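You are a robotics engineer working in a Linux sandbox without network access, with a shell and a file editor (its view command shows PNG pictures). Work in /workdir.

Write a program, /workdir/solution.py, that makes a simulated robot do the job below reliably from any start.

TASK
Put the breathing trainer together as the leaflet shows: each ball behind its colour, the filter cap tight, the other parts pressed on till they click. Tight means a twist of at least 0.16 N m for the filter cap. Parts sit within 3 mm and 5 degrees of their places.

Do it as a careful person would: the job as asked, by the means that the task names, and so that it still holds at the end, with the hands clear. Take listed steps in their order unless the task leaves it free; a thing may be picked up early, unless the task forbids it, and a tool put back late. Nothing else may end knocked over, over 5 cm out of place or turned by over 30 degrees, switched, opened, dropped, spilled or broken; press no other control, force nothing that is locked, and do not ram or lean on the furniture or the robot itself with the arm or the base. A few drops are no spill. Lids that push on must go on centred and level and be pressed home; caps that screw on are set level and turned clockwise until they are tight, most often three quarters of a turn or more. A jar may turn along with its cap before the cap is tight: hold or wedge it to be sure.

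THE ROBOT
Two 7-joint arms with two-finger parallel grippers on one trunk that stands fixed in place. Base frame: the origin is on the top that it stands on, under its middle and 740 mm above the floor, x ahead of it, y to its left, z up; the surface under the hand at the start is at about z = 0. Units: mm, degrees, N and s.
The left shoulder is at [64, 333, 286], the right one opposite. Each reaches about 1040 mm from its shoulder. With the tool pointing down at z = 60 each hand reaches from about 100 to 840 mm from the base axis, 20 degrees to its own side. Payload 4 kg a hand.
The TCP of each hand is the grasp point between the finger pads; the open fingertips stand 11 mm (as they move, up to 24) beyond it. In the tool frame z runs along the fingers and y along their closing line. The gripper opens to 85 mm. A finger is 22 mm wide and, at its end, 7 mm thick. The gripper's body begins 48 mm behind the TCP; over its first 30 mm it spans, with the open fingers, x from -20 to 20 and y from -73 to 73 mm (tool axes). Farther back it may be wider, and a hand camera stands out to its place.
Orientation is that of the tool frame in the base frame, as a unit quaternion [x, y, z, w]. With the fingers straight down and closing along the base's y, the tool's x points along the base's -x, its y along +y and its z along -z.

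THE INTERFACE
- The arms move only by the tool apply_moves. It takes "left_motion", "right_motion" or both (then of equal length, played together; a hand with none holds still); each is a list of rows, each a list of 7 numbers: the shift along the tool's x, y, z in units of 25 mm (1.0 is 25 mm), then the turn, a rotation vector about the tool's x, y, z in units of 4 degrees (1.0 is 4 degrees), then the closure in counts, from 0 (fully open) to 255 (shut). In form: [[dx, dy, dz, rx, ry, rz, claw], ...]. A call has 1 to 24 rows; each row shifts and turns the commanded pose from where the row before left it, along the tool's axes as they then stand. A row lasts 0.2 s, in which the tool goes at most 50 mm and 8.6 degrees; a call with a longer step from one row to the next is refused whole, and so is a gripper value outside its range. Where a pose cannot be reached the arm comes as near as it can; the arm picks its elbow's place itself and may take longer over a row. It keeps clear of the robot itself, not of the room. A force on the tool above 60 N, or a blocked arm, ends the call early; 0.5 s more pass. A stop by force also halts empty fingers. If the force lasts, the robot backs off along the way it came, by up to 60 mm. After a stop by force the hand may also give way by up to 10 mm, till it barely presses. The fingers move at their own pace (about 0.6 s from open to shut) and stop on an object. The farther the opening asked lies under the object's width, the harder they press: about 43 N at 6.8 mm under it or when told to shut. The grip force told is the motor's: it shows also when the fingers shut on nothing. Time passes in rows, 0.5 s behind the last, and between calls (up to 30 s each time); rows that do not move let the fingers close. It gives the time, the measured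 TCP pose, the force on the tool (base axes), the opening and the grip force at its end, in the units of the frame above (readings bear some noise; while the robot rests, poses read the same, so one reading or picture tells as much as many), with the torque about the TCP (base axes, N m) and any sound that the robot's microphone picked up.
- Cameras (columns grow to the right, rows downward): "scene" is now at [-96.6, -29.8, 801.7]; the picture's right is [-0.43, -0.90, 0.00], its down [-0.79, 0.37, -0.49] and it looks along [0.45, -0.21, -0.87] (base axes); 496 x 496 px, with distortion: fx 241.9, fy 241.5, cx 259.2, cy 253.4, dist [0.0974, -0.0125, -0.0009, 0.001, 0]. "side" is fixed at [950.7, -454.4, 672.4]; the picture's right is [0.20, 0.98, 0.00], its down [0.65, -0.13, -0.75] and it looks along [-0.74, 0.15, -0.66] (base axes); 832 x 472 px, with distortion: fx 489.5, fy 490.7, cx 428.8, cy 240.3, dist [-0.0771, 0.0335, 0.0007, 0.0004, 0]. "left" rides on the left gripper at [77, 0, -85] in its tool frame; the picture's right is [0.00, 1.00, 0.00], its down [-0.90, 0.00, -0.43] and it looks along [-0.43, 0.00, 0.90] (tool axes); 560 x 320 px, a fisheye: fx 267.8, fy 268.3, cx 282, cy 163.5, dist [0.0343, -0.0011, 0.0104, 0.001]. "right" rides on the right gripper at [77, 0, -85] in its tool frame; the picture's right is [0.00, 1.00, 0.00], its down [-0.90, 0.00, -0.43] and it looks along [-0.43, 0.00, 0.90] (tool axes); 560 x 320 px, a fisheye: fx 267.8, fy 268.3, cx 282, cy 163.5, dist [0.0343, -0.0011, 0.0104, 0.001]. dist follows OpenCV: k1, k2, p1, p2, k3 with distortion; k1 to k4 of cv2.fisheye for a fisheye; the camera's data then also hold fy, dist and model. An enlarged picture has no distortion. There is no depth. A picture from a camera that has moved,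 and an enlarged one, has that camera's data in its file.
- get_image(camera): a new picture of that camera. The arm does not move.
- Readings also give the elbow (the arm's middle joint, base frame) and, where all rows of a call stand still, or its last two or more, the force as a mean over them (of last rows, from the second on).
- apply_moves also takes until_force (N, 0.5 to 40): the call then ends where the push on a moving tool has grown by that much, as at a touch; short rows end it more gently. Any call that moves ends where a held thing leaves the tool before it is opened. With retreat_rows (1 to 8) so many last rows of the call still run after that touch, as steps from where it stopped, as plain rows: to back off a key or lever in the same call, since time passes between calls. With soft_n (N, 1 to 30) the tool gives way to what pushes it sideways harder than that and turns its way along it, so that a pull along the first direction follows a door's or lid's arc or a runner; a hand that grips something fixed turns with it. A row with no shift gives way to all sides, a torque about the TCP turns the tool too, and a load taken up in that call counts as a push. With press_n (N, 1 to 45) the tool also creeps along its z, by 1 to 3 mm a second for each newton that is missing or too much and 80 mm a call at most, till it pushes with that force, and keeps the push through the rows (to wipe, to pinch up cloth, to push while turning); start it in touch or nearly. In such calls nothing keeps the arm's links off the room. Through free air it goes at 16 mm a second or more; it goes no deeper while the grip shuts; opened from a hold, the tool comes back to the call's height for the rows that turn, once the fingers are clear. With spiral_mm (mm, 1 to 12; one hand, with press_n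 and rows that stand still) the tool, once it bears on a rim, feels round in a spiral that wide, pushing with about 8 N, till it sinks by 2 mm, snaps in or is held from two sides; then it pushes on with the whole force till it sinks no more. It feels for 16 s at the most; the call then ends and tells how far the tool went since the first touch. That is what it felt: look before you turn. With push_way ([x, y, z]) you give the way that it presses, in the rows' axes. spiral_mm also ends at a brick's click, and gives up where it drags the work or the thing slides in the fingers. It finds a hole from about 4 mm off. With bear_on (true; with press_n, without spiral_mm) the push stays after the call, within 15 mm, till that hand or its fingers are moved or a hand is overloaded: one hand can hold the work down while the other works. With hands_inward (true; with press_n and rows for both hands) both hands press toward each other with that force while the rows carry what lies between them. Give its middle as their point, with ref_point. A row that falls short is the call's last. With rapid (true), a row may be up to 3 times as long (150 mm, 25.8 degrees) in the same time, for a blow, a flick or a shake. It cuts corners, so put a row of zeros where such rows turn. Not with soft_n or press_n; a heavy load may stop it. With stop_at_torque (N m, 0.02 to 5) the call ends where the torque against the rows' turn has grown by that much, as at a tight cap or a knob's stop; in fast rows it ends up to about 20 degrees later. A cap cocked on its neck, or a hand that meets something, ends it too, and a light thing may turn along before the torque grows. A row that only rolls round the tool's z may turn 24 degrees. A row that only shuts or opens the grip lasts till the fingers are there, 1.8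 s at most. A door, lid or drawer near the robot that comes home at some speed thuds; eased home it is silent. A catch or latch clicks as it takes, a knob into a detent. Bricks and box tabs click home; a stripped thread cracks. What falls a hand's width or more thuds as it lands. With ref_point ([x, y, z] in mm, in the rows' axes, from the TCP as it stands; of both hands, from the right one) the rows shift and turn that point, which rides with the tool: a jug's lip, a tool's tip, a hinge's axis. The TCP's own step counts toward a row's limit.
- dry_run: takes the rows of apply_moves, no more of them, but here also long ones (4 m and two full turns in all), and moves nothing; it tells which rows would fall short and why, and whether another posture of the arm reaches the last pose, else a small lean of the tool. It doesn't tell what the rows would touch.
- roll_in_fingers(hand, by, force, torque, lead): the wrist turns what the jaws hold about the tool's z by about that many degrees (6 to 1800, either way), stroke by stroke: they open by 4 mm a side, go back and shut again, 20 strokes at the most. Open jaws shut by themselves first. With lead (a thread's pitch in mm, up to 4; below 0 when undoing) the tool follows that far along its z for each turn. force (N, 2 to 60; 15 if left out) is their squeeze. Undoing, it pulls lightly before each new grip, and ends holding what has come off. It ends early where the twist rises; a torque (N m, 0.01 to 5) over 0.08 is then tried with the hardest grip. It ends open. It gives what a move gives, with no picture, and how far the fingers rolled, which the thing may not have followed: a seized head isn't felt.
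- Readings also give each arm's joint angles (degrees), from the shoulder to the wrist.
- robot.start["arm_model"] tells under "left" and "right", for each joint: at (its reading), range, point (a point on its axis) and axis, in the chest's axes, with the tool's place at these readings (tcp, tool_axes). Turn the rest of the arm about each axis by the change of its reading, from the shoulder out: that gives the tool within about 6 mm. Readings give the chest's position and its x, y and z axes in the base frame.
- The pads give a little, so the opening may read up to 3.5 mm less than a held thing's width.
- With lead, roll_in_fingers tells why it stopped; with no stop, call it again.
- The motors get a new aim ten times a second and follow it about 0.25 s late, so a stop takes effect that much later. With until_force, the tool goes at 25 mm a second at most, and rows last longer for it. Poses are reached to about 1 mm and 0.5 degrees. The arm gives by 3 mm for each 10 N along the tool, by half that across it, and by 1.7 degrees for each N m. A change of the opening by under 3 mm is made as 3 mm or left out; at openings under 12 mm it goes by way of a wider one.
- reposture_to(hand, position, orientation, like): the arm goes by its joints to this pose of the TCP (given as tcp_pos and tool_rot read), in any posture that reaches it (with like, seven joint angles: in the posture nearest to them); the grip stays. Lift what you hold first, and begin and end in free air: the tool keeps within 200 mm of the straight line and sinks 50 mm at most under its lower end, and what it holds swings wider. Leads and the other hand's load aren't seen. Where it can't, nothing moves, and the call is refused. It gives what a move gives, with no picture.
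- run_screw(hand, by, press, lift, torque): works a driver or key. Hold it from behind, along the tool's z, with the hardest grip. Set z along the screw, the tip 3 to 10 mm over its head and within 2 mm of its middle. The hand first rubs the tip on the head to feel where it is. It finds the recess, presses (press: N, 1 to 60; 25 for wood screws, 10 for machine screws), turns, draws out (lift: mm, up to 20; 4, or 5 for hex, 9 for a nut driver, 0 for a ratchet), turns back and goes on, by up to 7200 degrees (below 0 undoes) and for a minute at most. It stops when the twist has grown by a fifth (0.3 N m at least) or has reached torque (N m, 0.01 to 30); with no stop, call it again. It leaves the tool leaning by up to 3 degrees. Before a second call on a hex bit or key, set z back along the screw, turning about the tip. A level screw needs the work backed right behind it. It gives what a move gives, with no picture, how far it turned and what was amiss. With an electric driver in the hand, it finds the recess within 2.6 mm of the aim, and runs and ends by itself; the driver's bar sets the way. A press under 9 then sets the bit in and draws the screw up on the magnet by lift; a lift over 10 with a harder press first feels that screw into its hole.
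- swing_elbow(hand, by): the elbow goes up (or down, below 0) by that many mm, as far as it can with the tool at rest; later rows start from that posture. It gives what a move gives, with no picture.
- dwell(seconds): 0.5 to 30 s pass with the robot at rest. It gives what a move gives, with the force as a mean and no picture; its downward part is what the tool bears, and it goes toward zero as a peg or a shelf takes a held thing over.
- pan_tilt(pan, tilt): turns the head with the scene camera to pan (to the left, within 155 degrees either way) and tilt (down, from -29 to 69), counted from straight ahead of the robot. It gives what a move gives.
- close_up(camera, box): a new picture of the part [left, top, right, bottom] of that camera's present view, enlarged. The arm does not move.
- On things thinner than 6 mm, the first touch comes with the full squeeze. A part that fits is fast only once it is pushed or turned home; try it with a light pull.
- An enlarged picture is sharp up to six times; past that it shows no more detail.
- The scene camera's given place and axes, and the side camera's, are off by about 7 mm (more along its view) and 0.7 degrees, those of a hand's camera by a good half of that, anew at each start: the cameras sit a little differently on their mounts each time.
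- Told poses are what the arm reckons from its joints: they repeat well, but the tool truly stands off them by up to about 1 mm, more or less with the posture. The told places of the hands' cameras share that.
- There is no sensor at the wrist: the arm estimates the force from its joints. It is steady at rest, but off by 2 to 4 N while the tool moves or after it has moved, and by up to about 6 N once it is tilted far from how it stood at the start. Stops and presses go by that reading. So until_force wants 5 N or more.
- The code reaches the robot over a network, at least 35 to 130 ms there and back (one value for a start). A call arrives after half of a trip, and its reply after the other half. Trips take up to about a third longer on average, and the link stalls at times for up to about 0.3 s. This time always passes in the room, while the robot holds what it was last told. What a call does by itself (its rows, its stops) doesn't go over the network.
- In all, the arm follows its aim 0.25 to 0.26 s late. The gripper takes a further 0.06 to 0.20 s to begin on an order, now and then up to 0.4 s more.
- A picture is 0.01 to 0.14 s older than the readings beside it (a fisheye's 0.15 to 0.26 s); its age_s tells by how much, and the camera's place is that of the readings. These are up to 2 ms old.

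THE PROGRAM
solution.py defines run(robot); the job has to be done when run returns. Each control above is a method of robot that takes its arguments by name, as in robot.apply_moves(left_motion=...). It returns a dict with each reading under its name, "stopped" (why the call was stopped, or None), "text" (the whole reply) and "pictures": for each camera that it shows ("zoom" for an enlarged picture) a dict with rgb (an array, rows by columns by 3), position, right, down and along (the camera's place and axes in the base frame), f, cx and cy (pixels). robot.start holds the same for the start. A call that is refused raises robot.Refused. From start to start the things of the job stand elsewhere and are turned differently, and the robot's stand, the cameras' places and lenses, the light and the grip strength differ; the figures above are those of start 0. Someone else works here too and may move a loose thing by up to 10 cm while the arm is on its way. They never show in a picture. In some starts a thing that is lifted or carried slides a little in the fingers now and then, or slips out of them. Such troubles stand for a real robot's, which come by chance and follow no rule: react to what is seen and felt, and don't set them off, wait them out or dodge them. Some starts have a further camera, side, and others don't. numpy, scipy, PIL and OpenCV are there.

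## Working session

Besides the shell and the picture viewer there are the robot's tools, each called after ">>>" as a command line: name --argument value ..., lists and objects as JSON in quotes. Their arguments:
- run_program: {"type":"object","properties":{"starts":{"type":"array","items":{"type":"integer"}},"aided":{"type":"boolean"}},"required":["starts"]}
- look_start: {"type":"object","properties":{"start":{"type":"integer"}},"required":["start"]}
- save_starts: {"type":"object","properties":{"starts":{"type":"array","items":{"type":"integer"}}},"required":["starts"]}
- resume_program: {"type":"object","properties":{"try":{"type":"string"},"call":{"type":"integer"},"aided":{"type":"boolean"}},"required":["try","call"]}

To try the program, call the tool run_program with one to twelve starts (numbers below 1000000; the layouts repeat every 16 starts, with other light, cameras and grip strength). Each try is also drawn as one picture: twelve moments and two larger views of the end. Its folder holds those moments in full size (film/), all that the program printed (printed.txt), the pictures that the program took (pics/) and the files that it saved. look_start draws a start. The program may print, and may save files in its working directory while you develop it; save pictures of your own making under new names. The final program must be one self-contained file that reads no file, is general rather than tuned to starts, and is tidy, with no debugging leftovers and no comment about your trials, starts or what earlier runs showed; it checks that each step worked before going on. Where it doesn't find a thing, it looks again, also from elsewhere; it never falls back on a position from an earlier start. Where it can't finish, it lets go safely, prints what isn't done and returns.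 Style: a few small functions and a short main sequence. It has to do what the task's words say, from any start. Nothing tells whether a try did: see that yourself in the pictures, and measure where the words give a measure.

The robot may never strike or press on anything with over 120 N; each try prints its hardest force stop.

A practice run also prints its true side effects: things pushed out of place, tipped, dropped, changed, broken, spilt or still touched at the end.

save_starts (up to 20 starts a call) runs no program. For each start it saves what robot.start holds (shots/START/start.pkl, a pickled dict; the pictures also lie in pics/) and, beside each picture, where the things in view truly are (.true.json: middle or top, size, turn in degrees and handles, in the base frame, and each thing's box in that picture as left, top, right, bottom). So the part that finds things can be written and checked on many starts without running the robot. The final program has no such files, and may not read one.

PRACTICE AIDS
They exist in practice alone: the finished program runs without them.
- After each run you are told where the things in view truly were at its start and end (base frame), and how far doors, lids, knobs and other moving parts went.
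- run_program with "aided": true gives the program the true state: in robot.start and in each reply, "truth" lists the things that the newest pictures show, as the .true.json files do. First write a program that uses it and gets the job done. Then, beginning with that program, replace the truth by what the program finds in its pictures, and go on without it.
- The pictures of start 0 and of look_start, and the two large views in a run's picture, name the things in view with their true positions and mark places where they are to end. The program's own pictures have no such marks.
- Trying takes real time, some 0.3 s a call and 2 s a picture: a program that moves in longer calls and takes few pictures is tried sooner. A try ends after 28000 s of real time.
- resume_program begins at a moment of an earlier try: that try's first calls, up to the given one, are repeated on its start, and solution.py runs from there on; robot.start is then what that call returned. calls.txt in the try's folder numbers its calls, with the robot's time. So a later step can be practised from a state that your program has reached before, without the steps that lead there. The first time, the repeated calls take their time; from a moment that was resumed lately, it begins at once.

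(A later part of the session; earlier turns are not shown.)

```bash
cd /workdir && ls && ls runs | tail -5 && cat runs/013_start17/log.txt | cut -c1-220 | head -300
```

```text
arm.py
build.sh
core.py
data.py
dev.py
exp1.py
exp2.py
exp3.py
geom.py
job.py
kin.py
lib0.py
mont.py
motion.py
pics
runs
see.py
shots
solution.py
start0
012_start13
012_start3
012_start4
012_start6
013_start17
    #1 cand base 0.89 [ 286.  -306.8    0. ] -33 err[ 1.   4.2 -0. ] tilt0
    #1 cand leaflet 0.64 [ 506.1 -258.     0. ] -40 err[ -43.9  -61.  -133. ] tilt0
      #2 t15.0 [540.2 -50.6 380.5] w 85.2 0.0 F [1.4 0.3 0.2] Tz -0.04 left hand out of reach, approached as far as the arm can: row 2 (row 2: joint 6 at its end (1 is at the shoulder); short by 17.0 mm and 0.0 degrees) 
      #3 t20.4 [ 297.5 -264.7  329.8] w 85.2 0.2 F [0.3 0.5 0.3] Tz -0.04 right joints allow a turn about the tool's z of: [50.0, -290.0]
      #4 t21.9 [ 271.9 -256.   337.1] w 85.2 0.1 F [ 1.3 -0.5 -0.1] Tz -0.05 right joints allow a turn about the tool's z of: [60.0, -300.0]
      #5 t22.7 [ 271.9 -256.1  337. ] w 85.2 0.1 F [ 1.5 -0.4 -0.1] Tz -0.06 right joints allow a turn about the tool's z of: [60.0, -300.0]
    #6 cand base 0.97 [ 282.1 -311.9    0. ] -32 err[-2.9 -0.9  0. ] tilt0
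      #7 t25.9 [ 281.6 -296.4  165.2] w 85.2 0.1 F [ 0.7 -0.8  0.7] Tz 0.01 right joints allow a turn about the tool's z of: [70.0, -270.0]
      #8 t26.7 [ 281.7 -296.2  165.9] w 85.2 0.0 F [ 0.7 -0.7  0.5] Tz 0.0 right joints allow a turn about the tool's z of: [70.0, -270.0]
    #9 cand base 0.96 [ 282.1 -312.7    0. ] -32 err[-2.9 -1.7 -0. ] tilt0
      #10 t32.1 [ 267.7 -313.4  165.6] w 85.2 0.1 F [ 0.3 -0.8  1. ] Tz 0.14 right joints allow a turn about the tool's z of: [170.0, -180.0]
      #11 t32.9 [ 267.8 -313.3  166. ] w 85.2 0.1 F [ 0.2 -0.6  1.1] Tz 0.13 right joints allow a turn about the tool's z of: [170.0, -180.0]
    #12 cand base 0.96 [ 286.9 -313.4    0. ] -32 err[ 1.9 -2.4 -0. ] tilt0
      #13 t38.7 [ 291.2 -327.7  165.1] w 85.2 0.0 F [-0.2 -0.2  1.7] Tz 0.08 right joints allow a turn about the tool's z of: [280.0, -60.0]
      #14 t39.5 [ 290.8 -327.5  165.4] w 85.2 0.0 F [-0.3 -0.7  2. ] Tz 0.0 right joints allow a turn about the tool's z of: [280.0, -60.0]
    #15 cand base 0.95 [ 287.3 -308.     0. ] -32 err[ 2.3  3.  -0. ] tilt0
      #16 t43.5 [ 287.  -362.2  336.8] w 85.2 0.1 F [-0.8 -0.3  0.3] Tz -0.03 right joints allow a turn about the tool's z of: [290.0, -170.0]
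      #17 t44.3 [ 287.1 -362.1  336.8] w 85.2 0.0 F [-0.6 -0.1  0.3] Tz -0.02 right joints allow a turn about the tool's z of: [290.0, -170.0]
    #18 cand base 0.97 [ 287.3 -309.8    0. ] -32 err[2.3 1.2 0. ] tilt0
  mount [-4.44, -3.0, 3.54, 0.07, 0.36, -0.42] misfit 0.5
      #19 t52.8 [ 58.4 -50.  376.8] w 85.2 0.1 F [ 0.7 -0.2  0.2] Tz 0.0 right joints allow a turn about the tool's z of: [130.0, -210.0]
      #20 t53.6 [ 58.3 -50.  376.9] w 85.2 0.0 F [ 0.5 -0.7  0.1] Tz -0.02 right joints allow a turn about the tool's z of: [130.0, -210.0]
    #21 cand red ball 0.59 [ 148.2 -244.6    9.4] 0 err[ 0.2  0.4 -0.2] tilt0
    #21 cand yellow ball 0.90 [  57.  -201.7    9.4] 0 err[-1.   0.3 -0.2] tilt0
    #21 cand green ball 0.56 [ 102.6 -223.2    9.4] 0 err[-0.4 -0.2 -0.2] tilt0
    #21 cand tube 0.73 [ 163.7 -145.5    0. ] 0 err[-0.3 -0.5 -0.5] tilt0
    #21 cand tube 0.52 [ 209.1 -109.3    0. ] 0 err[-0.9  0.7 -0.5] tilt0
    #21 cand tube 0.52 [ 209.1 -109.3    0. ] 0 err[-0.9  0.7 -0.5] tilt0
      #22 t62.6 [185.2 -10.5 375.2] w 85.2 0.1 F [ 0.  -1.2  0.2] Tz -0.04 right joints allow a turn about the tool's z of: [190.0, -210.0]
      #23 t63.4 [184.9 -10.6 375.4] w 85.2 0.1 F [ 0.  -1.1  0.2] Tz -0.04 right joints allow a turn about the tool's z of: [190.0, -210.0]
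    #24 cand tube 0.91 [ 209.2 -111.1    0. ] 0 err[-0.8 -1.1 -0.5] tilt0
    #24 cand tube 0.75 [231. -13.   0.] 0 err[-1.  -1.  -0.5] tilt0
      #25 t73.3 [ 402.6 -296.8  376.7] w 85.2 0.0 F [-0.1 -0.3  0. ] Tz -0.02 right joints allow a turn about the tool's z of: [180.0, -180.0]
      #26 t74.5 [ 404.5 -328.6  376. ] w 85.2 0.1 F [-0.5 -0.6  0.5] Tz 0.05 right joints allow a turn about the tool's z of: [180.0, -180.0]
      #27 t75.3 [ 404.3 -328.4  376.2] w 85.2 0.0 F [-0.3 -0.4  0.6] Tz 0.05 right joints allow a turn about the tool's z of: [180.0, -180.0]
    #28 cand filter cap 0.82 [ 413.8 -417.     0. ] 0 err[0.8 2.  0. ] tilt0
    #28 cand connector 0.30 [ 384.3 -268.8    0. ] 0 err[-63.7 302.2   0. ] tilt0
    #28 cand pipe 0.95 [ 400.8 -277.6    0. ] 0 err[-0.2  1.4 -0.5] tilt0
    #28 cand filter 0.62 [ 351.1 -488.1    0. ] 0 err[ 1.1  1.9 -0.1] tilt0
    #28 cand mouthpiece 0.74 [ 185.9 -471.8    0. ] 0 err[0.9 1.2 0.2] tilt0
      #29 t83.2 [ 243.  -607.3  375.9] w 85.2 0.0 F [-0.8 -1.4  1. ] Tz 0.16 right joints allow a turn about the tool's z of: [230.0, -170.0]
      #30 t84.0 [ 243.4 -607.1  375.8] w 85.2 0.1 F [-0.8 -1.3  0.9] Tz 0.15 right joints allow a turn about the tool's z of: [230.0, -170.0]
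    #31 cand dust cap 0.89 [ 313.3 -615.7    0. ] 0 err[ 2.3  1.3 -0.5] tilt0
    #31 cand filter 0.85 [ 351.8 -487.9    0. ] 0 err[ 1.8  2.1 -0.1] tilt0
      #32 t90.7 [ 432.8 -508.5  374.9] w 85.2 0.1 F [-0.7 -1.1  0.8] Tz -0.01 right joints allow a turn about the tool's z of: [310.0, -100.0]
      #33 t91.7 [ 441.6 -499.9  375.4] w 85.2 0.1 F [-0.9 -0.8 -0.3] Tz -0.03 right joints allow a turn about the tool's z of: [310.0, -100.0]
      #34 t92.5 [ 441.4 -500.1  375.5] w 85.2 0.2 F [-0.9 -0.9 -0.5] Tz -0.04 right joints allow a turn about the tool's z of: [310.0, -100.0]
    #35 cand bridge 0.59 [ 552.5 -466.1    0. ] -63 err[-0.5  2.9  0.2] tilt0
    #35 cand connector 0.89 [ 447.3 -569.9    0. ] 0 err[-0.7  1.1  0. ] tilt0
      #36 t99.3 [ 493.  -489.6  376. ] w 85.2 0.1 F [-0.1  0.1  1.1] Tz 0.06 right joints allow a turn about the tool's z of: [140.0, -250.0]
      #37 t100.3 [ 499.7 -493.8  376.3] w 85.2 0.0 F [-0.5 -0.4  0.5] Tz 0.05 right joints allow a turn about the tool's z of: [130.0, -260.0]
      #38 t101.1 [ 499.6 -493.8  376.5] w 85.2 0.0 F [-0.6 -0.4  0.6] Tz 0.05 right joints allow a turn about the tool's z of: [130.0, -260.0]
    #39 cand bridge 0.96 [ 554.8 -467.9    0. ] -63 err[1.8 1.1 0.2] tilt0
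== filter #39 cpu 40
  plan filter H-30 L5 -> H-12 L5 cost 0.0
      #40 t106.3 [ 352.  -487.8  106.4] w 37.6 0.1 F [ 0.3 -0.6  0.1] Tz 0.03 right joints allow a turn about the tool's z of: [250.0, -250.0]
      #41 t107.1 [ 353.1 -487.3  107.5] w 37.6 0.0 F [-0.4 -0.8  1.4] Tz 0.07 right joints allow a turn about the tool's z of: [250.0, -250.0]
    #42 cand filter 0.93 [ 350.2 -489.5    0. ] 0 err[ 0.2  0.5 -0.1] tilt0
      #43 t108.1 [ 351.6 -490.9   73.1] w 37.6 0.1 F [-0.3 -0.6  0.5] Tz 0.21 right joints allow a turn about the tool's z of: [240.0, -250.0]
      #44 t110.2 [ 350.5 -489.7   37.3] w 37.6 0.2 F [-0.5 -0.9  0.7] Tz 0.27 until_force=15 right joints allow a turn about the tool's z of: [240.0, -240.0]
      #45 t111.0 [ 350.7 -489.9   37.6] w 37.6 0.1 F [-0.4 -0.9  0.6] Tz 0.27 right joints allow a turn about the tool's z of: [240.0, -240.0]
    #46 conf filter 0.85 n49 [ 349.8 -489.8    0. ] 0.0 err[-0.2  0.2 -0.1] tilt0
      #47 t112.5 [ 350.7 -489.9   37.6] w 21.6 37.5 F [-0.5 -1.   0.9] Tz 0.27 right joints allow a turn about the tool's z of: [240.0, -240.0]
      #48 t115.8 [ 318.9 -365.4  102.1] w 21.6 37.8 F [-0.7  0.2  0.2] Tz 0.08 right joints allow a turn about the tool's z of: [270.0, -270.0]
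      #49 t116.6 [ 319.1 -365.5  101.9] w 21.6 38.2 F [-0.9 -0.4  0.3] Tz 0.04 right joints allow a turn about the tool's z of: [270.0, -270.0]
    inhand filter q0.64 fwd 0.1 side 0.5 z -0.2 pitch 0.0 err[-0.9  0.2  0. ] tilt0
    #50 conf base 0.92 n194 [ 284.1 -311.     0.4] -32.1 err[-0.9  0.   0.4] tilt0
  aim [ 319.3 -365.2   62.1]
      #51 t117.9 [ 320.4 -365.4   75.2] w 21.6 38.0 F [-0.6  0.   1.2] Tz 0.18 right joints allow a turn about the tool's z of: [260.0, -270.0]
      #52 t121.1 [ 320.3 -365.    62.1] w 21.6 37.9 F [-1.7 -0.9 11.2] Tz 0.1 press_n=12 right joints allow a turn about the tool's z of: [250.0, -260.0]
      #53 t122.8 [ 320.1 -364.9   62.1] w 34.4 0.1 F [-1.  -1.2  1.6] Tz 0.1 right joints allow a turn about the tool's z of: [250.0, -260.0]
      #54 t123.6 [ 319.6 -365.6  104. ] w 34.4 0.1 F [ 0.5 -1.   0.4] Tz -0.23 right joints allow a turn about the tool's z of: [270.0, -270.0]
== filter cap #54 cpu 40
  plan filter cap H-10 L5 -> H-12 L5 cost 0.0
      #55 t125.6 [ 415.1 -417.1  101.9] w 55.2 0.1 F [ 0.3 -1.4 -0.1] Tz 0.07 right joints allow a turn about the tool's z of: [250.0, -240.0]
      #56 t126.4 [ 415.2 -417.1  101.7] w 55.2 0.0 F [ 1.  -1.7  0.5] Tz 0.09 right joints allow a turn about the tool's z of: [250.0, -240.0]
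    #57 cand filter cap 0.91 [ 412.6 -418.9    0. ] 0 err[-0.4  0.1  0. ] tilt0
      #58 t127.6 [ 413.4 -418.2   67.1] w 55.6 0.0 F [ 1.5 -0.5  0.6] Tz 0.17 right joints allow a turn about the tool's z of: [240.0, -240.0]
      #59 t129.6 [ 414.3 -419.9   32.6] w 55.2 0.0 F [ 0.1 -0.5  1.2] Tz 0.24 until_force=15 right joints allow a turn about the tool's z of: [240.0, -240.0]
      #60 t130.4 [ 414.4 -419.9   32.9] w 55.2 0.1 F [ 0.1 -0.5  1. ] Tz 0.23 right joints allow a turn about the tool's z of: [240.0, -240.0]
    #61 conf filter cap 0.95 n98 [ 411.9 -419.3    0. ] 0.0 err[-1.1 -0.3  0. ] tilt0
      #62 t131.9 [ 414.4 -420.1   32.9] w 38.0 33.3 F [ 0.2 -0.2  0.7] Tz 0.12 right joints allow a turn about the tool's z of: [240.0, -240.0]
      #63 t134.3 [ 320.3 -366.7  110.8] w 38.0 33.7 F [-0.6 -1.   1.7] Tz -0.02 right joints allow a turn about the tool's z of: [270.0, -270.0]
      #64 t135.1 [ 320.4 -366.7  111.1] w 38.0 33.6 F [-0.6 -0.9  1. ] Tz -0.01 right joints allow a turn about the tool's z of: [270.0, -270.0]
    inhand filter cap q0.67 fwd -0.3 side 0.8 z 0.2 pitch 0.3 err[-0.9 -0.1  0.4] tilt1
    #65 conf base 0.95 n133 [ 284.1 -310.8    0.4] -32.1 err[-0.9  0.2  0.4] tilt0
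  aim [ 320.7 -365.1   59.1]
      #66 t136.4 [ 321.  -364.5   83.4] w 38.0 33.2 F [ 0.  -0.7  0.1] Tz 0.25 right joints allow a turn about the tool's z of: [260.0, -270.0]
      #67 t140.8 [ 321.3 -364.5   58.9] w 38.0 34.2 F [-1.6 -0.3 12.5] Tz 0.15 press_n=12 right joints allow a turn about the tool's z of: [250.0, -260.0]
      #68 t142.5 [ 321.2 -364.5   58.9] w 50.8 0.1 F [-0.1 -0.2  0.3] Tz 0.11 right joints allow a turn about the tool's z of: [250.0, -260.0]
      #69 t143.5 [ 320.1 -365.4  100.9] w 50.8 0.1 F [ 0.4 -1.   0.3] Tz -0.01 right joints allow a turn about the tool's z of: [270.0, -270.0]
  stroke H152 L0 span 320
      #70 t144.6 [ 320.2 -365.1  100.5] w 54.0 0.1 F [ 0.3  0.  -0.1] Tz 0.09 right joints allow a turn about the tool's z of: [270.0, -270.0]
      #71 t150.0 [ 318.2 -365.    97.2] w 54.0 0.0 F [-0.4 -0.4  0.8] Tz 0.2 right joints allow a turn about the tool's z of: [360.0, -110.0]
      #72 t150.8 [ 318.5 -365.    97.2] w 54.0 0.2 F [-0.4 -0.5  0.8] Tz 0.19 right joints allow a turn about the tool's z of: [360.0, -110.0]
      #73 t151.6 [ 318.5 -365.    97.3] w 54.0 0.0 F [-0.5 -0.5  0.9] Tz 0.2 right joints allow a turn about the tool's z of: [360.0, -110.0]
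    #74 conf base 0.97 n196 [ 284.9 -310.6    0.2] -31.7 err[-0.1  0.4  0.2] tilt0
      #75 t152.9 [ 319.3 -364.4   57.8] w 54.0 0.1 F [ 0.  -1.   0.1] Tz 0.08 right joints allow a turn about the tool's z of: [360.0, -90.0]
      #76 t154.8 [ 319.4 -364.3   58. ] w 38.8 41.9 F [-0.6 -0.6 -0.2] Tz 0.02 right joints allow a turn about the tool's z of: [360.0, -90.0]
      #77 t156.1 [ 319.4 -364.2   58. ] w 38.8 42.5 F [-3.1 -0.6 18.8] Tz 0.0 press_n=20 right joints allow a turn about the tool's z of: [360.0, -90.0]
      #78 t164.6 [ 320.2 -364.9   56.5] w 38.8 42.3 F [-1.2  0.9 18.7] Tz 0.02 press_n=20 stop_at_torque=0.3 right joints allow a turn about the tool's z of: [230.0, -290.0]
      #79 t171.0 [ 319.7 -364.7   55.5] w 38.8 41.9 F [-1.6  2.5 19.7] Tz 0.09 press_n=20 stop_at_torque=0.3 right joints allow a turn about the tool's z of: [100.0, -360.0]
      #80 t172.6 [ 319.6 -364.6   55.5] w 53.6 0.0 F [ 0.1 -0.2  0.6] Tz 0.0 right joints allow a turn about the tool's z of: [100.0, -360.0]
      #81 t178.1 [ 318.5 -365.7   87.4] w 53.6 0.0 F [ 0.6 -0.4  0.5] Tz -0.06 right joints allow a turn about the tool's z of: [280.0, -260.0]
      #82 t182.9 [ 320.2 -365.7   89.1] w 53.6 0.1 F [-0.4 -0.9  0.2] Tz 0.06 right joints allow a turn about the tool's z of: [360.0, -110.0]
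  TRAVEL MISS [ 320.2 -365.7   89.1] [ 319.5 -364.9   95.8] H152 L0
      #83 t183.7 [ 320.1 -365.7   89. ] w 53.6 0.0 F [-0.5 -0.8  0.3] Tz 0.05 right joints allow a turn about the tool's z of: [360.0, -110.0]
    #84 conf base 0.96 n192 [ 285.2 -311.1    0.1] -31.5 err[ 0.2 -0.1  0.1] tilt0
      #85 t185.0 [ 319.4 -365.6   55.7] w 53.6 0.2 F [ 0.8 -1.  -0.2] Tz 0.19 right joints allow a turn about the tool's z of: [360.0, -90.0]
      #86 t186.9 [ 319.5 -365.5   56.2] w 38.4 33.0 F [0.2 0.7 2.7] Tz 0.17 right joints allow a turn about the tool's z of: [360.0, -90.0]
      #87 t188.2 [ 319.5 -365.4   56.1] w 38.4 33.4 F [-2.3  1.1 20.9] Tz 0.14 press_n=20 right joints allow a turn about the tool's z of: [360.0, -90.0]
      #88 t193.8 [ 319.4 -364.8   55. ] w 38.4 33.2 F [-2.9  1.1 17.9] Tz 0.14 press_n=20 stop_at_torque=0.3 right joints allow a turn about the tool's z of: [230.0, -290.0]
      #89 t197.8 [ 320.4 -365.    54. ] w 38.4 33.9 F [-0.8  2.3 18.7] Tz 0.11 press_n=20 stop_at_torque=0.3 right joints allow a turn about the tool's z of: [100.0, -360.0]
      #90 t199.4 [ 320.  -365.2   54. ] w 53.2 0.1 F [0.9 0.  0.9] Tz 0.12 right joints allow a turn about the tool's z of: [100.0, -360.0]
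      #91 t204.9 [ 320.3 -364.5   86.8] w 53.2 0.1 F [0.5 0.7 1.5] Tz 0.1 right joints allow a turn about the tool's z of: [270.0, -260.0]
      #92 t209.7 [ 320.2 -364.6   89.2] w 53.2 0.0 F [ 0.4 -0.6 -0.4] Tz 0.09 right joints allow a turn about the tool's z of: [360.0, -110.0]
  TRAVEL MISS [ 320.2 -364.6   89.2] [ 320.  -365.3   94. ] H152 L0
      #93 t210.5 [ 320.2 -364.7   89.2] w 53.2 0.0 F [ 0.4 -0.4 -0.5] Tz 0.09 right joints allow a turn about the tool's z of: [360.0, -110.0]
    #94 conf base 0.97 n191 [ 285.1 -311.5    0. ] -31.8 err[0.1 0.5 0. ] tilt0
      #95 t211.9 [ 318.8 -365.6   53.3] w 53.2 0.0 F [-0.5 -0.3  1.5] Tz 0.21 right joints allow a turn about the tool's z of: [360.0, -90.0]
      #96 t213.1 [ 318.8 -365.5   53.7] w 38.8 38.0 F [-0.3 -0.1  1.4] Tz 0.16 right joints allow a turn about the tool's z of: [360.0, -90.0]
      #97 t214.4 [ 318.8 -365.5   53.7] w 38.8 37.7 F [-3.1  0.1 22.5] Tz 0.16 press_n=20 right joints allow a turn about the tool's z of: [360.0, -90.0]
      #98 t220.1 [ 319.8 -365.5   52.5] w 38.4 37.8 F [-1.3  1.2 19.5] Tz 0.24 press_n=20 stop_at_torque=0.3 right joints allow a turn about the tool's z of: [230.0, -290.0]
      #99 t224.0 [ 319.4 -365.2   51.7] w 38.4 37.9 F [ 0.2  3.1 18.5] Tz 0.1 press_n=20 stop_at_torque=0.3 right joints allow a turn about the tool's z of: [100.0, -360.0]
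      #100 t225.7 [ 319.3 -365.4   51.6] w 53.6 0.1 F [1.1 0.6 0.3] Tz 0.15 right joints allow a turn about the tool's z of: [100.0, -360.0]
< truncated lines 152-198 >
... allow a turn about the tool's z of: [190.0, -260.0]
    #141 cand tube 0.43 [ 209.7 -110.3    0. ] 0 err[-0.3 -0.3 -0.5] tilt0
  plan tube H60 L5 -> H18 L5 cost 0.0
      #142 t279.7 [230.9 -11.6 169. ] w 48.8 0.1 F [ 1.3 -1.  -0.1] Tz 0.12 right joints allow a turn about the tool's z of: [220.0, -250.0]
      #143 t280.5 [230.9 -12.  169.4] w 48.8 0.1 F [ 1.2 -1.1 -0.4] Tz 0.08 right joints allow a turn about the tool's z of: [220.0, -250.0]
    #144 cand tube 0.45 [231.8 -13.1   0. ] 0 err[-0.2 -1.1 -0.5] tilt0
      #145 t281.6 [232.2 -11.7 133.9] w 48.8 0.1 F [ 0.9 -0.9  0.5] Tz 0.19 right joints allow a turn about the tool's z of: [220.0, -250.0]
      #146 t283.6 [232.  -11.8  98.1] w 48.8 0.1 F [ 0.1 -0.5  0.2] Tz 0.18 until_force=15 right joints allow a turn about the tool's z of: [220.0, -240.0]
      #147 t284.4 [232.4 -11.6  98.8] w 48.8 0.0 F [-0.1 -0.5  0.2] Tz 0.18 right joints allow a turn about the tool's z of: [220.0, -240.0]
    #148 conf tube 0.37 n140 [232.  -13.3   0. ] 0.0 err[ 0.  -1.3 -0.5] tilt0
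      #149 t285.6 [233.2 -12.4 169.6] w 48.8 0.1 F [ 0.5 -0.1 -0.2] Tz -0.04 right joints allow a turn about the tool's z of: [220.0, -250.0]
  plan tube H60 L5 -> H18 L5 cost 0.0
      #150 t286.8 [232.5 -12.  167.9] w 48.8 0.1 F [ 0.6 -0.1 -0.1] Tz 0.19 right joints allow a turn about the tool's z of: [220.0, -250.0]
      #151 t287.6 [232.3 -12.2 168.1] w 48.8 0.0 F [ 0.4 -0.2 -0.3] Tz 0.16 right joints allow a turn about the tool's z of: [220.0, -250.0]
    #152 cand tube 0.46 [232.1 -13.    0. ] 0 err[ 0.1 -1.  -0.5] tilt0
      #153 t288.7 [232.8 -11.9 133.8] w 48.8 0.1 F [0.5 0.2 0.9] Tz 0.19 right joints allow a turn about the tool's z of: [220.0, -250.0]
      #154 t290.7 [233.2 -11.4 100.2] w 48.8 0.1 F [0.6 0.7 0.1] Tz 0.11 until_force=15 right joints allow a turn about the tool's z of: [220.0, -250.0]
      #155 t291.5 [233.2 -11.5 100.1] w 48.8 0.0 F [ 0.6  0.3 -0.3] Tz 0.07 right joints allow a turn about the tool's z of: [220.0, -250.0]
    #156 conf tube 0.39 n140 [231.9 -13.3   0. ] 0.0 err[-0.1 -1.3 -0.5] tilt0
      #157 t292.8 [232.9 -11.2 170.4] w 48.8 0.0 F [ 0.8 -0.2  0.1] Tz -0.15 right joints allow a turn about the tool's z of: [220.0, -250.0]
  plan tube H60 L5 -> H18 L5 cost 0.0
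      #158 t294.1 [232.9 -12.3 168.4] w 48.8 0.1 F [ 0.4 -0.6  0. ] Tz 0.06 right joints allow a turn about the tool's z of: [220.0, -250.0]
      #159 t294.9 [232.6 -12.4 168.2] w 48.8 0.0 F [ 0.3 -0.7 -0.3] Tz 0.08 right joints allow a turn about the tool's z of: [220.0, -250.0]
    #160 cand tube 0.46 [232.  -12.8   0. ] 0 err[-0.  -0.8 -0.5] tilt0
      #161 t296.0 [233.1 -11.3 134.5] w 48.8 0.1 F [ 0.5 -1.   0.3] Tz 0.14 right joints allow a turn about the tool's z of: [220.0, -250.0]
      #162 t298.1 [232.1 -11.8  98.8] w 48.8 0.1 F [ 0.5 -0.3  0.7] Tz 0.24 until_force=15 right joints allow a turn about the tool's z of: [220.0, -250.0]
      #163 t298.9 [232.2 -11.6  99.3] w 48.8 0.1 F [ 0.4 -0.4  0.5] Tz 0.24 right joints allow a turn about the tool's z of: [220.0, -250.0]
    #164 conf tube 0.37 n137 [231.9 -13.    0. ] 0.0 err[-0.1 -1.  -0.5] tilt0
      #165 t300.4 [232.4 -12.3 169.2] w 48.8 0.0 F [ 0.2 -0.9 -0.2] Tz -0.06 right joints allow a turn about the tool's z of: [220.0, -250.0]
  plan tube H60 L5 -> H18 L5 cost 0.0
      #166 t301.7 [232.6 -11.9 169.2] w 48.8 0.1 F [ 0.5 -0.3  0.1] Tz 0.12 right joints allow a turn about the tool's z of: [220.0, -250.0]
      #167 t302.5 [232.7 -11.9 169. ] w 48.8 0.1 F [ 0.4 -0.7  0.3] Tz 0.14 right joints allow a turn about the tool's z of: [220.0, -250.0]
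    #168 cand tube 0.46 [231.9 -13.    0. ] 0 err[-0.1 -1.  -0.5] tilt0
      #169 t303.6 [232.1 -11.1 134.6] w 48.8 0.0 F [-0.2 -0.9  0. ] Tz 0.11 right joints allow a turn about the tool's z of: [220.0, -250.0]
      #170 t305.6 [232.3 -12.7  98.1] w 48.8 0.1 F [ 0.3 -1.  -0.1] Tz 0.14 until_force=15 right joints allow a turn about the tool's z of: [220.0, -250.0]
      #171 t306.4 [232.4 -12.5  98.6] w 48.8 0.1 F [ 0.3 -0.9  0. ] Tz 0.14 right joints allow a turn about the tool's z of: [220.0, -250.0]
    #172 conf tube 0.40 n140 [232.1 -12.9   0. ] 0.0 err[ 0.1 -0.9 -0.5] tilt0
      #173 t308.0 [232.4 -12.5  98.6] w 30.8 33.2 F [ 0.1 -1.1 -0.1] Tz 0.14 right joints allow a turn about the tool's z of: [220.0, -250.0]
      #174 t312.4 [ 249.5 -259.9  159. ] w 30.8 34.0 F [ 0.5 -0.5 -0.1] Tz 0.12 right joints allow a turn about the tool's z of: [170.0, -170.0]
      #175 t313.3 [ 249.8 -259.5  159.5] w 30.8 33.8 F [ 0.6 -0.5 -0.4] Tz 0.12 right joints allow a turn about the tool's z of: [170.0, -170.0]
    inhand tube q0.53 fwd -0.6 side -0.4 z 0.5 pitch -0.2 err[-0.3  0.4  0.9] tilt1
    #176 conf base 0.89 n209 [ 280.8 -314.6   -0.1] -27.2 err[-0.2  0.4 -0.1] tilt0
      #177 t315.6 [ 241.  -265.2  156.9] w 30.8 33.6 F [ 0.9 -0.5  0.7] Tz 0.1 right joints allow a turn about the tool's z of: [170.0, -170.0]
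      #178 t316.4 [ 241.  -265.1  157.3] w 30.8 33.7 F [ 1.1 -0.7  0.2] Tz 0.14 right joints allow a turn about the tool's z of: [170.0, -170.0]
    inhand tube q0.56 fwd 0.3 side 0.1 z 1.1 pitch -0.5 err[0.3 0.2 1.8] tilt1
    #179 conf base 0.90 n211 [ 280.6 -314.6   -0.4] -27.2 err[-0.4  0.4 -0.4] tilt0
  aim [ 241.1 -265.3  116.6]
      #180 t317.7 [ 241.3 -265.   129.5] w 30.8 33.7 F [-0.1 -1.4  0.2] Tz 0.23 right joints allow a turn about the tool's z of: [280.0, -180.0]
      #181 t321.0 [ 241.6 -264.7  119.5] w 30.8 33.7 F [-0.6 -1.  13.8] Tz 0.18 press_n=12 right joints allow a turn about the tool's z of: [280.0, -290.0]
      #182 t322.4 [ 241.6 -264.5  118.7] w 30.8 33.5 F [-2.3  3.1 15.3] Tz 0.16 press_n=18 right joints allow a turn about the tool's z of: [280.0, -290.0] heard: snap
      #183 t324.3 [ 241.4 -264.5  118.7] w 44.0 0.1 F [ 0.2 -0.1  1.5] Tz 0.16 right joints allow a turn about the tool's z of: [280.0, -290.0]
      #184 t325.1 [ 240.7 -265.8  159.3] w 44.0 0.1 F [ 0.3 -0.1 -0.1] Tz -0.06 right joints allow a turn about the tool's z of: [170.0, -170.0]
== tube #184 cpu 45
      #185 t328.0 [ 386.  -313.8  375. ] w 44.0 0.1 F [-0.9 -0.5 -0.3] Tz 0.05 right joints allow a turn about the tool's z of: [180.0, -180.0]
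  TRAVEL MISS [ 386.  -313.8  375. ] [ 383.2 -314.6  376.2] H0 L9
      #186 t328.8 [ 385.6 -313.5  375.2] w 44.0 0.1 F [-0.9 -0.4 -0.1] Tz 0.05 right joints allow a turn about the tool's z of: [180.0, -180.0]
    #187 cand tube 0.96 [ 161.7 -143.8    0. ] 0 err[-2.3  1.2 -0.5] tilt0
  plan tube H60 L5 -> H-27 L5 cost 0.5
      #188 t334.0 [ 162.  -142.3  169. ] w 48.0 0.1 F [ 0.4 -1.   0.4] Tz 0.14 right joints allow a turn about the tool's z of: [170.0, -180.0]
      #189 t334.8 [ 162.  -142.4  169.4] w 48.0 0.0 F [ 0.2 -0.7  0.6] Tz 0.11 right joints allow a turn about the tool's z of: [170.0, -180.0]
    #190 cand tube 0.50 [ 164.2 -146.     0. ] 0 err[ 0.2 -1.  -0.5] tilt0
  plan tube H60 L5 -> H-27 L5 cost 0.6
      #191 t336.4 [ 165.6 -144.6  169.5] w 48.0 0.1 F [0.9 0.5 0.2] Tz 0.21 right joints allow a turn about the tool's z of: [170.0, -180.0]
      #192 t337.2 [ 165.7 -144.7  169.3] w 48.0 0.0 F [0.7 0.2 0.5] Tz 0.14 right joints allow a turn about the tool's z of: [170.0, -180.0]
    #193 cand tube 0.51 [ 163.9 -146.1    0. ] 0 err[-0.1 -1.1 -0.5] tilt0
      #194 t338.3 [ 164.  -144.5  134.2] w 48.0 0.0 F [ 0.7 -0.8  0.5] Tz 0.06 right joints allow a turn about the tool's z of: [180.0, -280.0]
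      #195 t340.3 [ 165.  -145.3   98.8] w 48.0 0.1 F [ 0.4 -0.3  1. ] Tz 0.17 until_force=15 right joints allow a turn about the tool's z of: [240.0, -280.0]
      #196 t341.1 [ 165.1 -145.3   99. ] w 48.0 0.1 F [ 0.5 -0.4  1.1] Tz 0.17 right joints allow a turn about the tool's z of: [240.0, -280.0]
    #197 conf tube 0.51 n140 [ 164.3 -146.3    0. ] 0.0 err[ 0.3 -1.3 -0.5] tilt0
      #198 t343.1 [ 165.1 -145.2   99.1] w 31.6 41.8 F [ 1.2 -0.1  0.9] Tz 0.1 right joints allow a turn about the tool's z of: [240.0, -280.0]
      #199 t348.5 [ 278.9 -285.6  193.9] w 31.6 41.5 F [-0.6 -0.7  0.1] Tz 0.17 right joints allow a turn about the tool's z of: [140.0, -200.0]
      #200 t349.3 [ 279.2 -285.4  158.5] w 31.6 41.4 F [-0.3 -0.2  0.4] Tz 0.19 right joints allow a turn about the tool's z of: [150.0, -210.0]
      #201 t350.1 [ 279.1 -285.4  158.6] w 31.6 41.8 F [-0.1  0.2  0.4] Tz 0.11 right joints allow a turn about the tool's z of: [150.0, -210.0]
    inhand tube q0.57 fwd -0.8 side 0.2 z 2.1 pitch -0.4 err[ 0.3 -0.5  2.1] tilt1
    #202 conf base 0.86 n215 [ 280.6 -314.4   -0.2] -27.3 err[-0.4  0.6 -0.2] tilt0
  aim [ 278.6 -283.9  116.9]
      #203 t351.5 [ 278.5 -283.9  129.3] w 31.6 42.2 F [-0.2 -0.9  1. ] Tz 0.21 right joints allow a turn about the tool's z of: [240.0, -320.0]
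      #204 t354.7 [ 278.9 -284.2  120.1] w 31.6 42.3 F [-1.2 -1.3 11.8] Tz 0.17 press_n=12 right joints allow a turn about the tool's z of: [240.0, -320.0]
      #205 t356.1 [ 279.  -284.1  119.9] w 31.6 42.3 F [-1.7 -2.1 18.3] Tz 0.17 press_n=18 right joints allow a turn about the tool's z of: [240.0, -320.0]
      #206 t357.5 [ 278.9 -284.2  118.7] w 31.6 42.3 F [-2.4 -1.7 27.4] Tz 0.21 press_n=26 right joints allow a turn about the tool's z of: [240.0, -320.0] heard: snap
      #207 t359.6 [ 278.4 -284.   118.8] w 44.4 0.0 F [ 0.1 -0.5  1.1] Tz 0.21 right joints allow a turn about the tool's z of: [240.0, -320.0]
      #208 t360.7 [ 277.9 -284.2  155. ] w 44.4 0.1 F [-0.3 -0.6  0.3] Tz -0.1 right joints allow a turn about the tool's z of: [150.0, -210.0]
== tube #208 cpu 46
      #209 t363.7 [ 384.8 -313.4  376. ] w 44.4 0.0 F [-0.1 -0.7  0.2] Tz -0.12 right joints allow a turn about the tool's z of: [180.0, -180.0]
      #210 t364.5 [ 384.6 -313.2  375.9] w 44.4 0.0 F [ 0.1 -0.8  0.3] Tz -0.13 right joints allow a turn about the tool's z of: [180.0, -180.0]
    #211 cand tube 0.66 [ 207.4 -107.8    0. ] 0 err[-2.6  2.2 -0.5] tilt0
  plan tube H10 L0 -> H-27 L0 cost 0.0
      #212 t368.4 [ 206.1 -108.1  168.3] w 48.4 0.1 F [-0.1  0.3  0.4] Tz 0.23 right joints allow a turn about the tool's z of: [130.0, -230.0]
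      #213 t369.2 [ 206.5 -108.4  168.3] w 48.4 0.0 F [-0.2 -0.2  0.3] Tz 0.16 right joints allow a turn about the tool's z of: [130.0, -230.0]
    #214 cand tube 0.65 [ 209.6 -110.     0. ] 0 err[-0.4 -0.  -0.5] tilt0
  plan tube H10 L0 -> H-27 L0 cost 0.0
      #215 t370.7 [ 209.2 -110.5  167.7] w 48.4 0.2 F [0.5 0.3 0. ] Tz 0.18 right joints allow a turn about the tool's z of: [130.0, -230.0]
      #216 t371.5 [ 209.2 -110.4  168.2] w 48.4 0.0 F [ 0.5  0.3 -0.2] Tz 0.16 right joints allow a turn about the tool's z of: [130.0, -230.0]
    #217 cand tube 0.55 [ 209.5 -110.     0. ] 0 err[-0.5 -0.  -0.5] tilt0
      #218 t372.6 [ 209.8 -110.   133.6] w 48.4 0.1 F [ 0.  -0.3  0.8] Tz 0.17 right joints allow a turn about the tool's z of: [190.0, -320.0]
      #219 t374.6 [ 209.5 -109.6   97.4] w 48.4 0.1 F [ 1.4 -1.5 -0.1] Tz 0.19 until_force=15 right joints allow a turn about the tool's z of: [190.0, -320.0]
      #220 t375.5 [ 209.6 -109.5   97.7] w 48.4 0.1 F [ 1.3 -1.4 -0.1] Tz 0.19 right joints allow a turn about the tool's z of: [190.0, -320.0]
    #221 conf tube 0.65 n139 [ 209.6 -110.3    0. ] 0.0 err[-0.4 -0.3 -0.5] tilt0
      #222 t377.6 [ 209.5 -109.5   97.8] w 31.6 41.6 F [ 1.5 -1.4  0.1] Tz 0.18 right joints allow a turn about the tool's z of: [190.0, -320.0]
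      #223 t381.9 [ 313.5 -304.2  158.5] w 31.6 40.5 F [ 1.  -0.9 -0.4] Tz 0.02 right joints allow a turn about the tool's z of: [150.0, -210.0]
      #224 t382.7 [ 313.6 -303.9  158.6] w 31.6 40.4 F [ 1.  -0.8 -0.2] Tz 0.02 right joints allow a turn about the tool's z of: [150.0, -210.0]
    inhand tube q0.65 fwd 0.3 side 0.3 z -0.6 pitch 1.0 err[-0.8 -0.2 -0.3] tilt1
    #225 conf base 0.72 n209 [ 280.  -314.1   -0.3] -27.3 err[ 0.  -0.1 -0.3] tilt0
  aim [ 315.2 -302.5  118.1]
      #226 t384.1 [ 315.7 -301.9  130.6] w 31.6 40.8 F [ 0.1 -0.4  0.5] Tz 0.18 right joints allow a turn about the tool's z of: [240.0, -310.0]
      #227 t387.3 [ 316.1 -302.4  119.1] w 31.6 40.4 F [-0.2 -0.5  9.7] Tz 0.2 press_n=12 right joints allow a turn about the tool's z of: [240.0, -310.0]
      #228 t388.7 [ 316.4 -302.4  119. ] w 31.6 40.8 F [-1.3 -0.1 17.8] Tz 0.12 press_n=18 right joints allow a turn about the tool's z of: [240.0, -310.0]
      #229 t390.1 [ 317.  -302.6  118.8] w 31.6 40.7 F [-2.7 -0.7 23.7] Tz 0.14 press_n=26 right joints allow a turn about the tool's z of: [240.0, -310.0]
      #230 t391.6 [ 316.3 -302.8  116.8] w 31.6 41.2 F [-4.9 -4.3 33.7] Tz 0.24 press_n=35 right joints allow a turn about the tool's z of: [240.0, -310.0] heard: snap
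      #231 t393.6 [ 315.8 -302.6  116.8] w 44.4 0.0 F [-0.3 -0.1  0.3] Tz 0.1 right joints allow a turn about the tool's z of: [240.0, -310.0]
      #232 t394.6 [ 316.1 -302.   150.8] w 44.4 0.0 F [-0.3  0.   0.2] Tz -0.13 right joints allow a turn about the tool's z of: [240.0, -210.0]
== red ball #232 cpu 48
  plan red ball H70 L30 -> H-27 L30 cost 4.0
      #233 t399.9 [ 150.  -237.5  111.6] w 41.2 0.1 F [ 0.8 -0.9  1. ] Tz 0.0 right joints allow a turn about the tool's z of: [230.0, -270.0]
      #234 t400.8 [ 150.2 -236.5  111.4] w 41.2 0.0 F [ 1.4 -0.6  0.2] Tz -0.06 right joints allow a turn about the tool's z of: [230.0, -270.0]
    #235 cand red ball 0.93 [ 147.9 -245.3    9.4] 0 err[-0.1 -0.3 -0.2] tilt0
      #236 t401.8 [ 150.4 -238.3   75.5] w 41.2 0.1 F [ 1.  -0.9 -0.2] Tz 0.0 right joints allow a turn about the tool's z of: [240.0, -270.0]
      #237 t403.8 [ 151.3 -238.1   40.6] w 41.2 0.1 F [ 1.  -0.9 -0.2] Tz 0.11 until_force=15 right joints allow a turn about the tool's z of: [250.0, -270.0]
      #238 t404.6 [ 151.4 -237.9   40.7] w 41.2 0.1 F [ 1.1 -1.  -0.3] Tz 0.1 right joints allow a turn about the tool's z of: [250.0, -270.0]
    #239 conf red ball 0.83 n31 [ 148.1 -246.6    9.4] 0.0 err[ 0.1 -1.6 -0.2] tilt0
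      #240 t406.5 [ 151.3 -237.9   40.7] w 24.8 33.8 F [ 1.2 -1.  -0.1] Tz 0.09 right joints allow a turn about the tool's z of: [250.0, -270.0]
      #241 t411.9 [ 234.8 -259.4  197.5] w 24.8 33.9 F [-0.3 -0.9  0.4] Tz 0.05 right joints allow a turn about the tool's z of: [240.0, -200.0]
      #242 t413.1 [ 248.1 -268.1  182.9] w 24.8 33.5 F [-0.3 -0.5  2.1] Tz 0.3 right joints allow a turn about the tool's z of: [240.0, -200.0]
      #243 t413.9 [ 248.2 -268.   183.1] w 24.8 33.4 F [-0.3 -0.7  2.1] Tz 0.29 right joints allow a turn about the tool's z of: [240.0, -200.0]
    inhand red ball q0.97 fwd -1.0 side 0.4 z -0.2 pitch -0.1 err[-1.4  0.3  0. ] tilt2
    #244 conf base 0.76 n159 [ 280.6 -312.9   -0.1] -27.7 err[ 0.6  1.1 -0.1] tilt0
  aim [ 248.9 -266.4  153.4]
      #245 t415.3 [ 248.7 -266.5  152.8] w 24.8 33.9 F [ 0.3 -1.   1.7] Tz 0.26 right joints allow a turn about the tool's z of: [240.0, -310.0]
      #246 t416.7 [ 248.6 -266.7  153.1] w 38.4 0.0 F [-1.1 -1.3  0.7] Tz 0.08 right joints allow a turn about the tool's z of: [240.0, -310.0]
```

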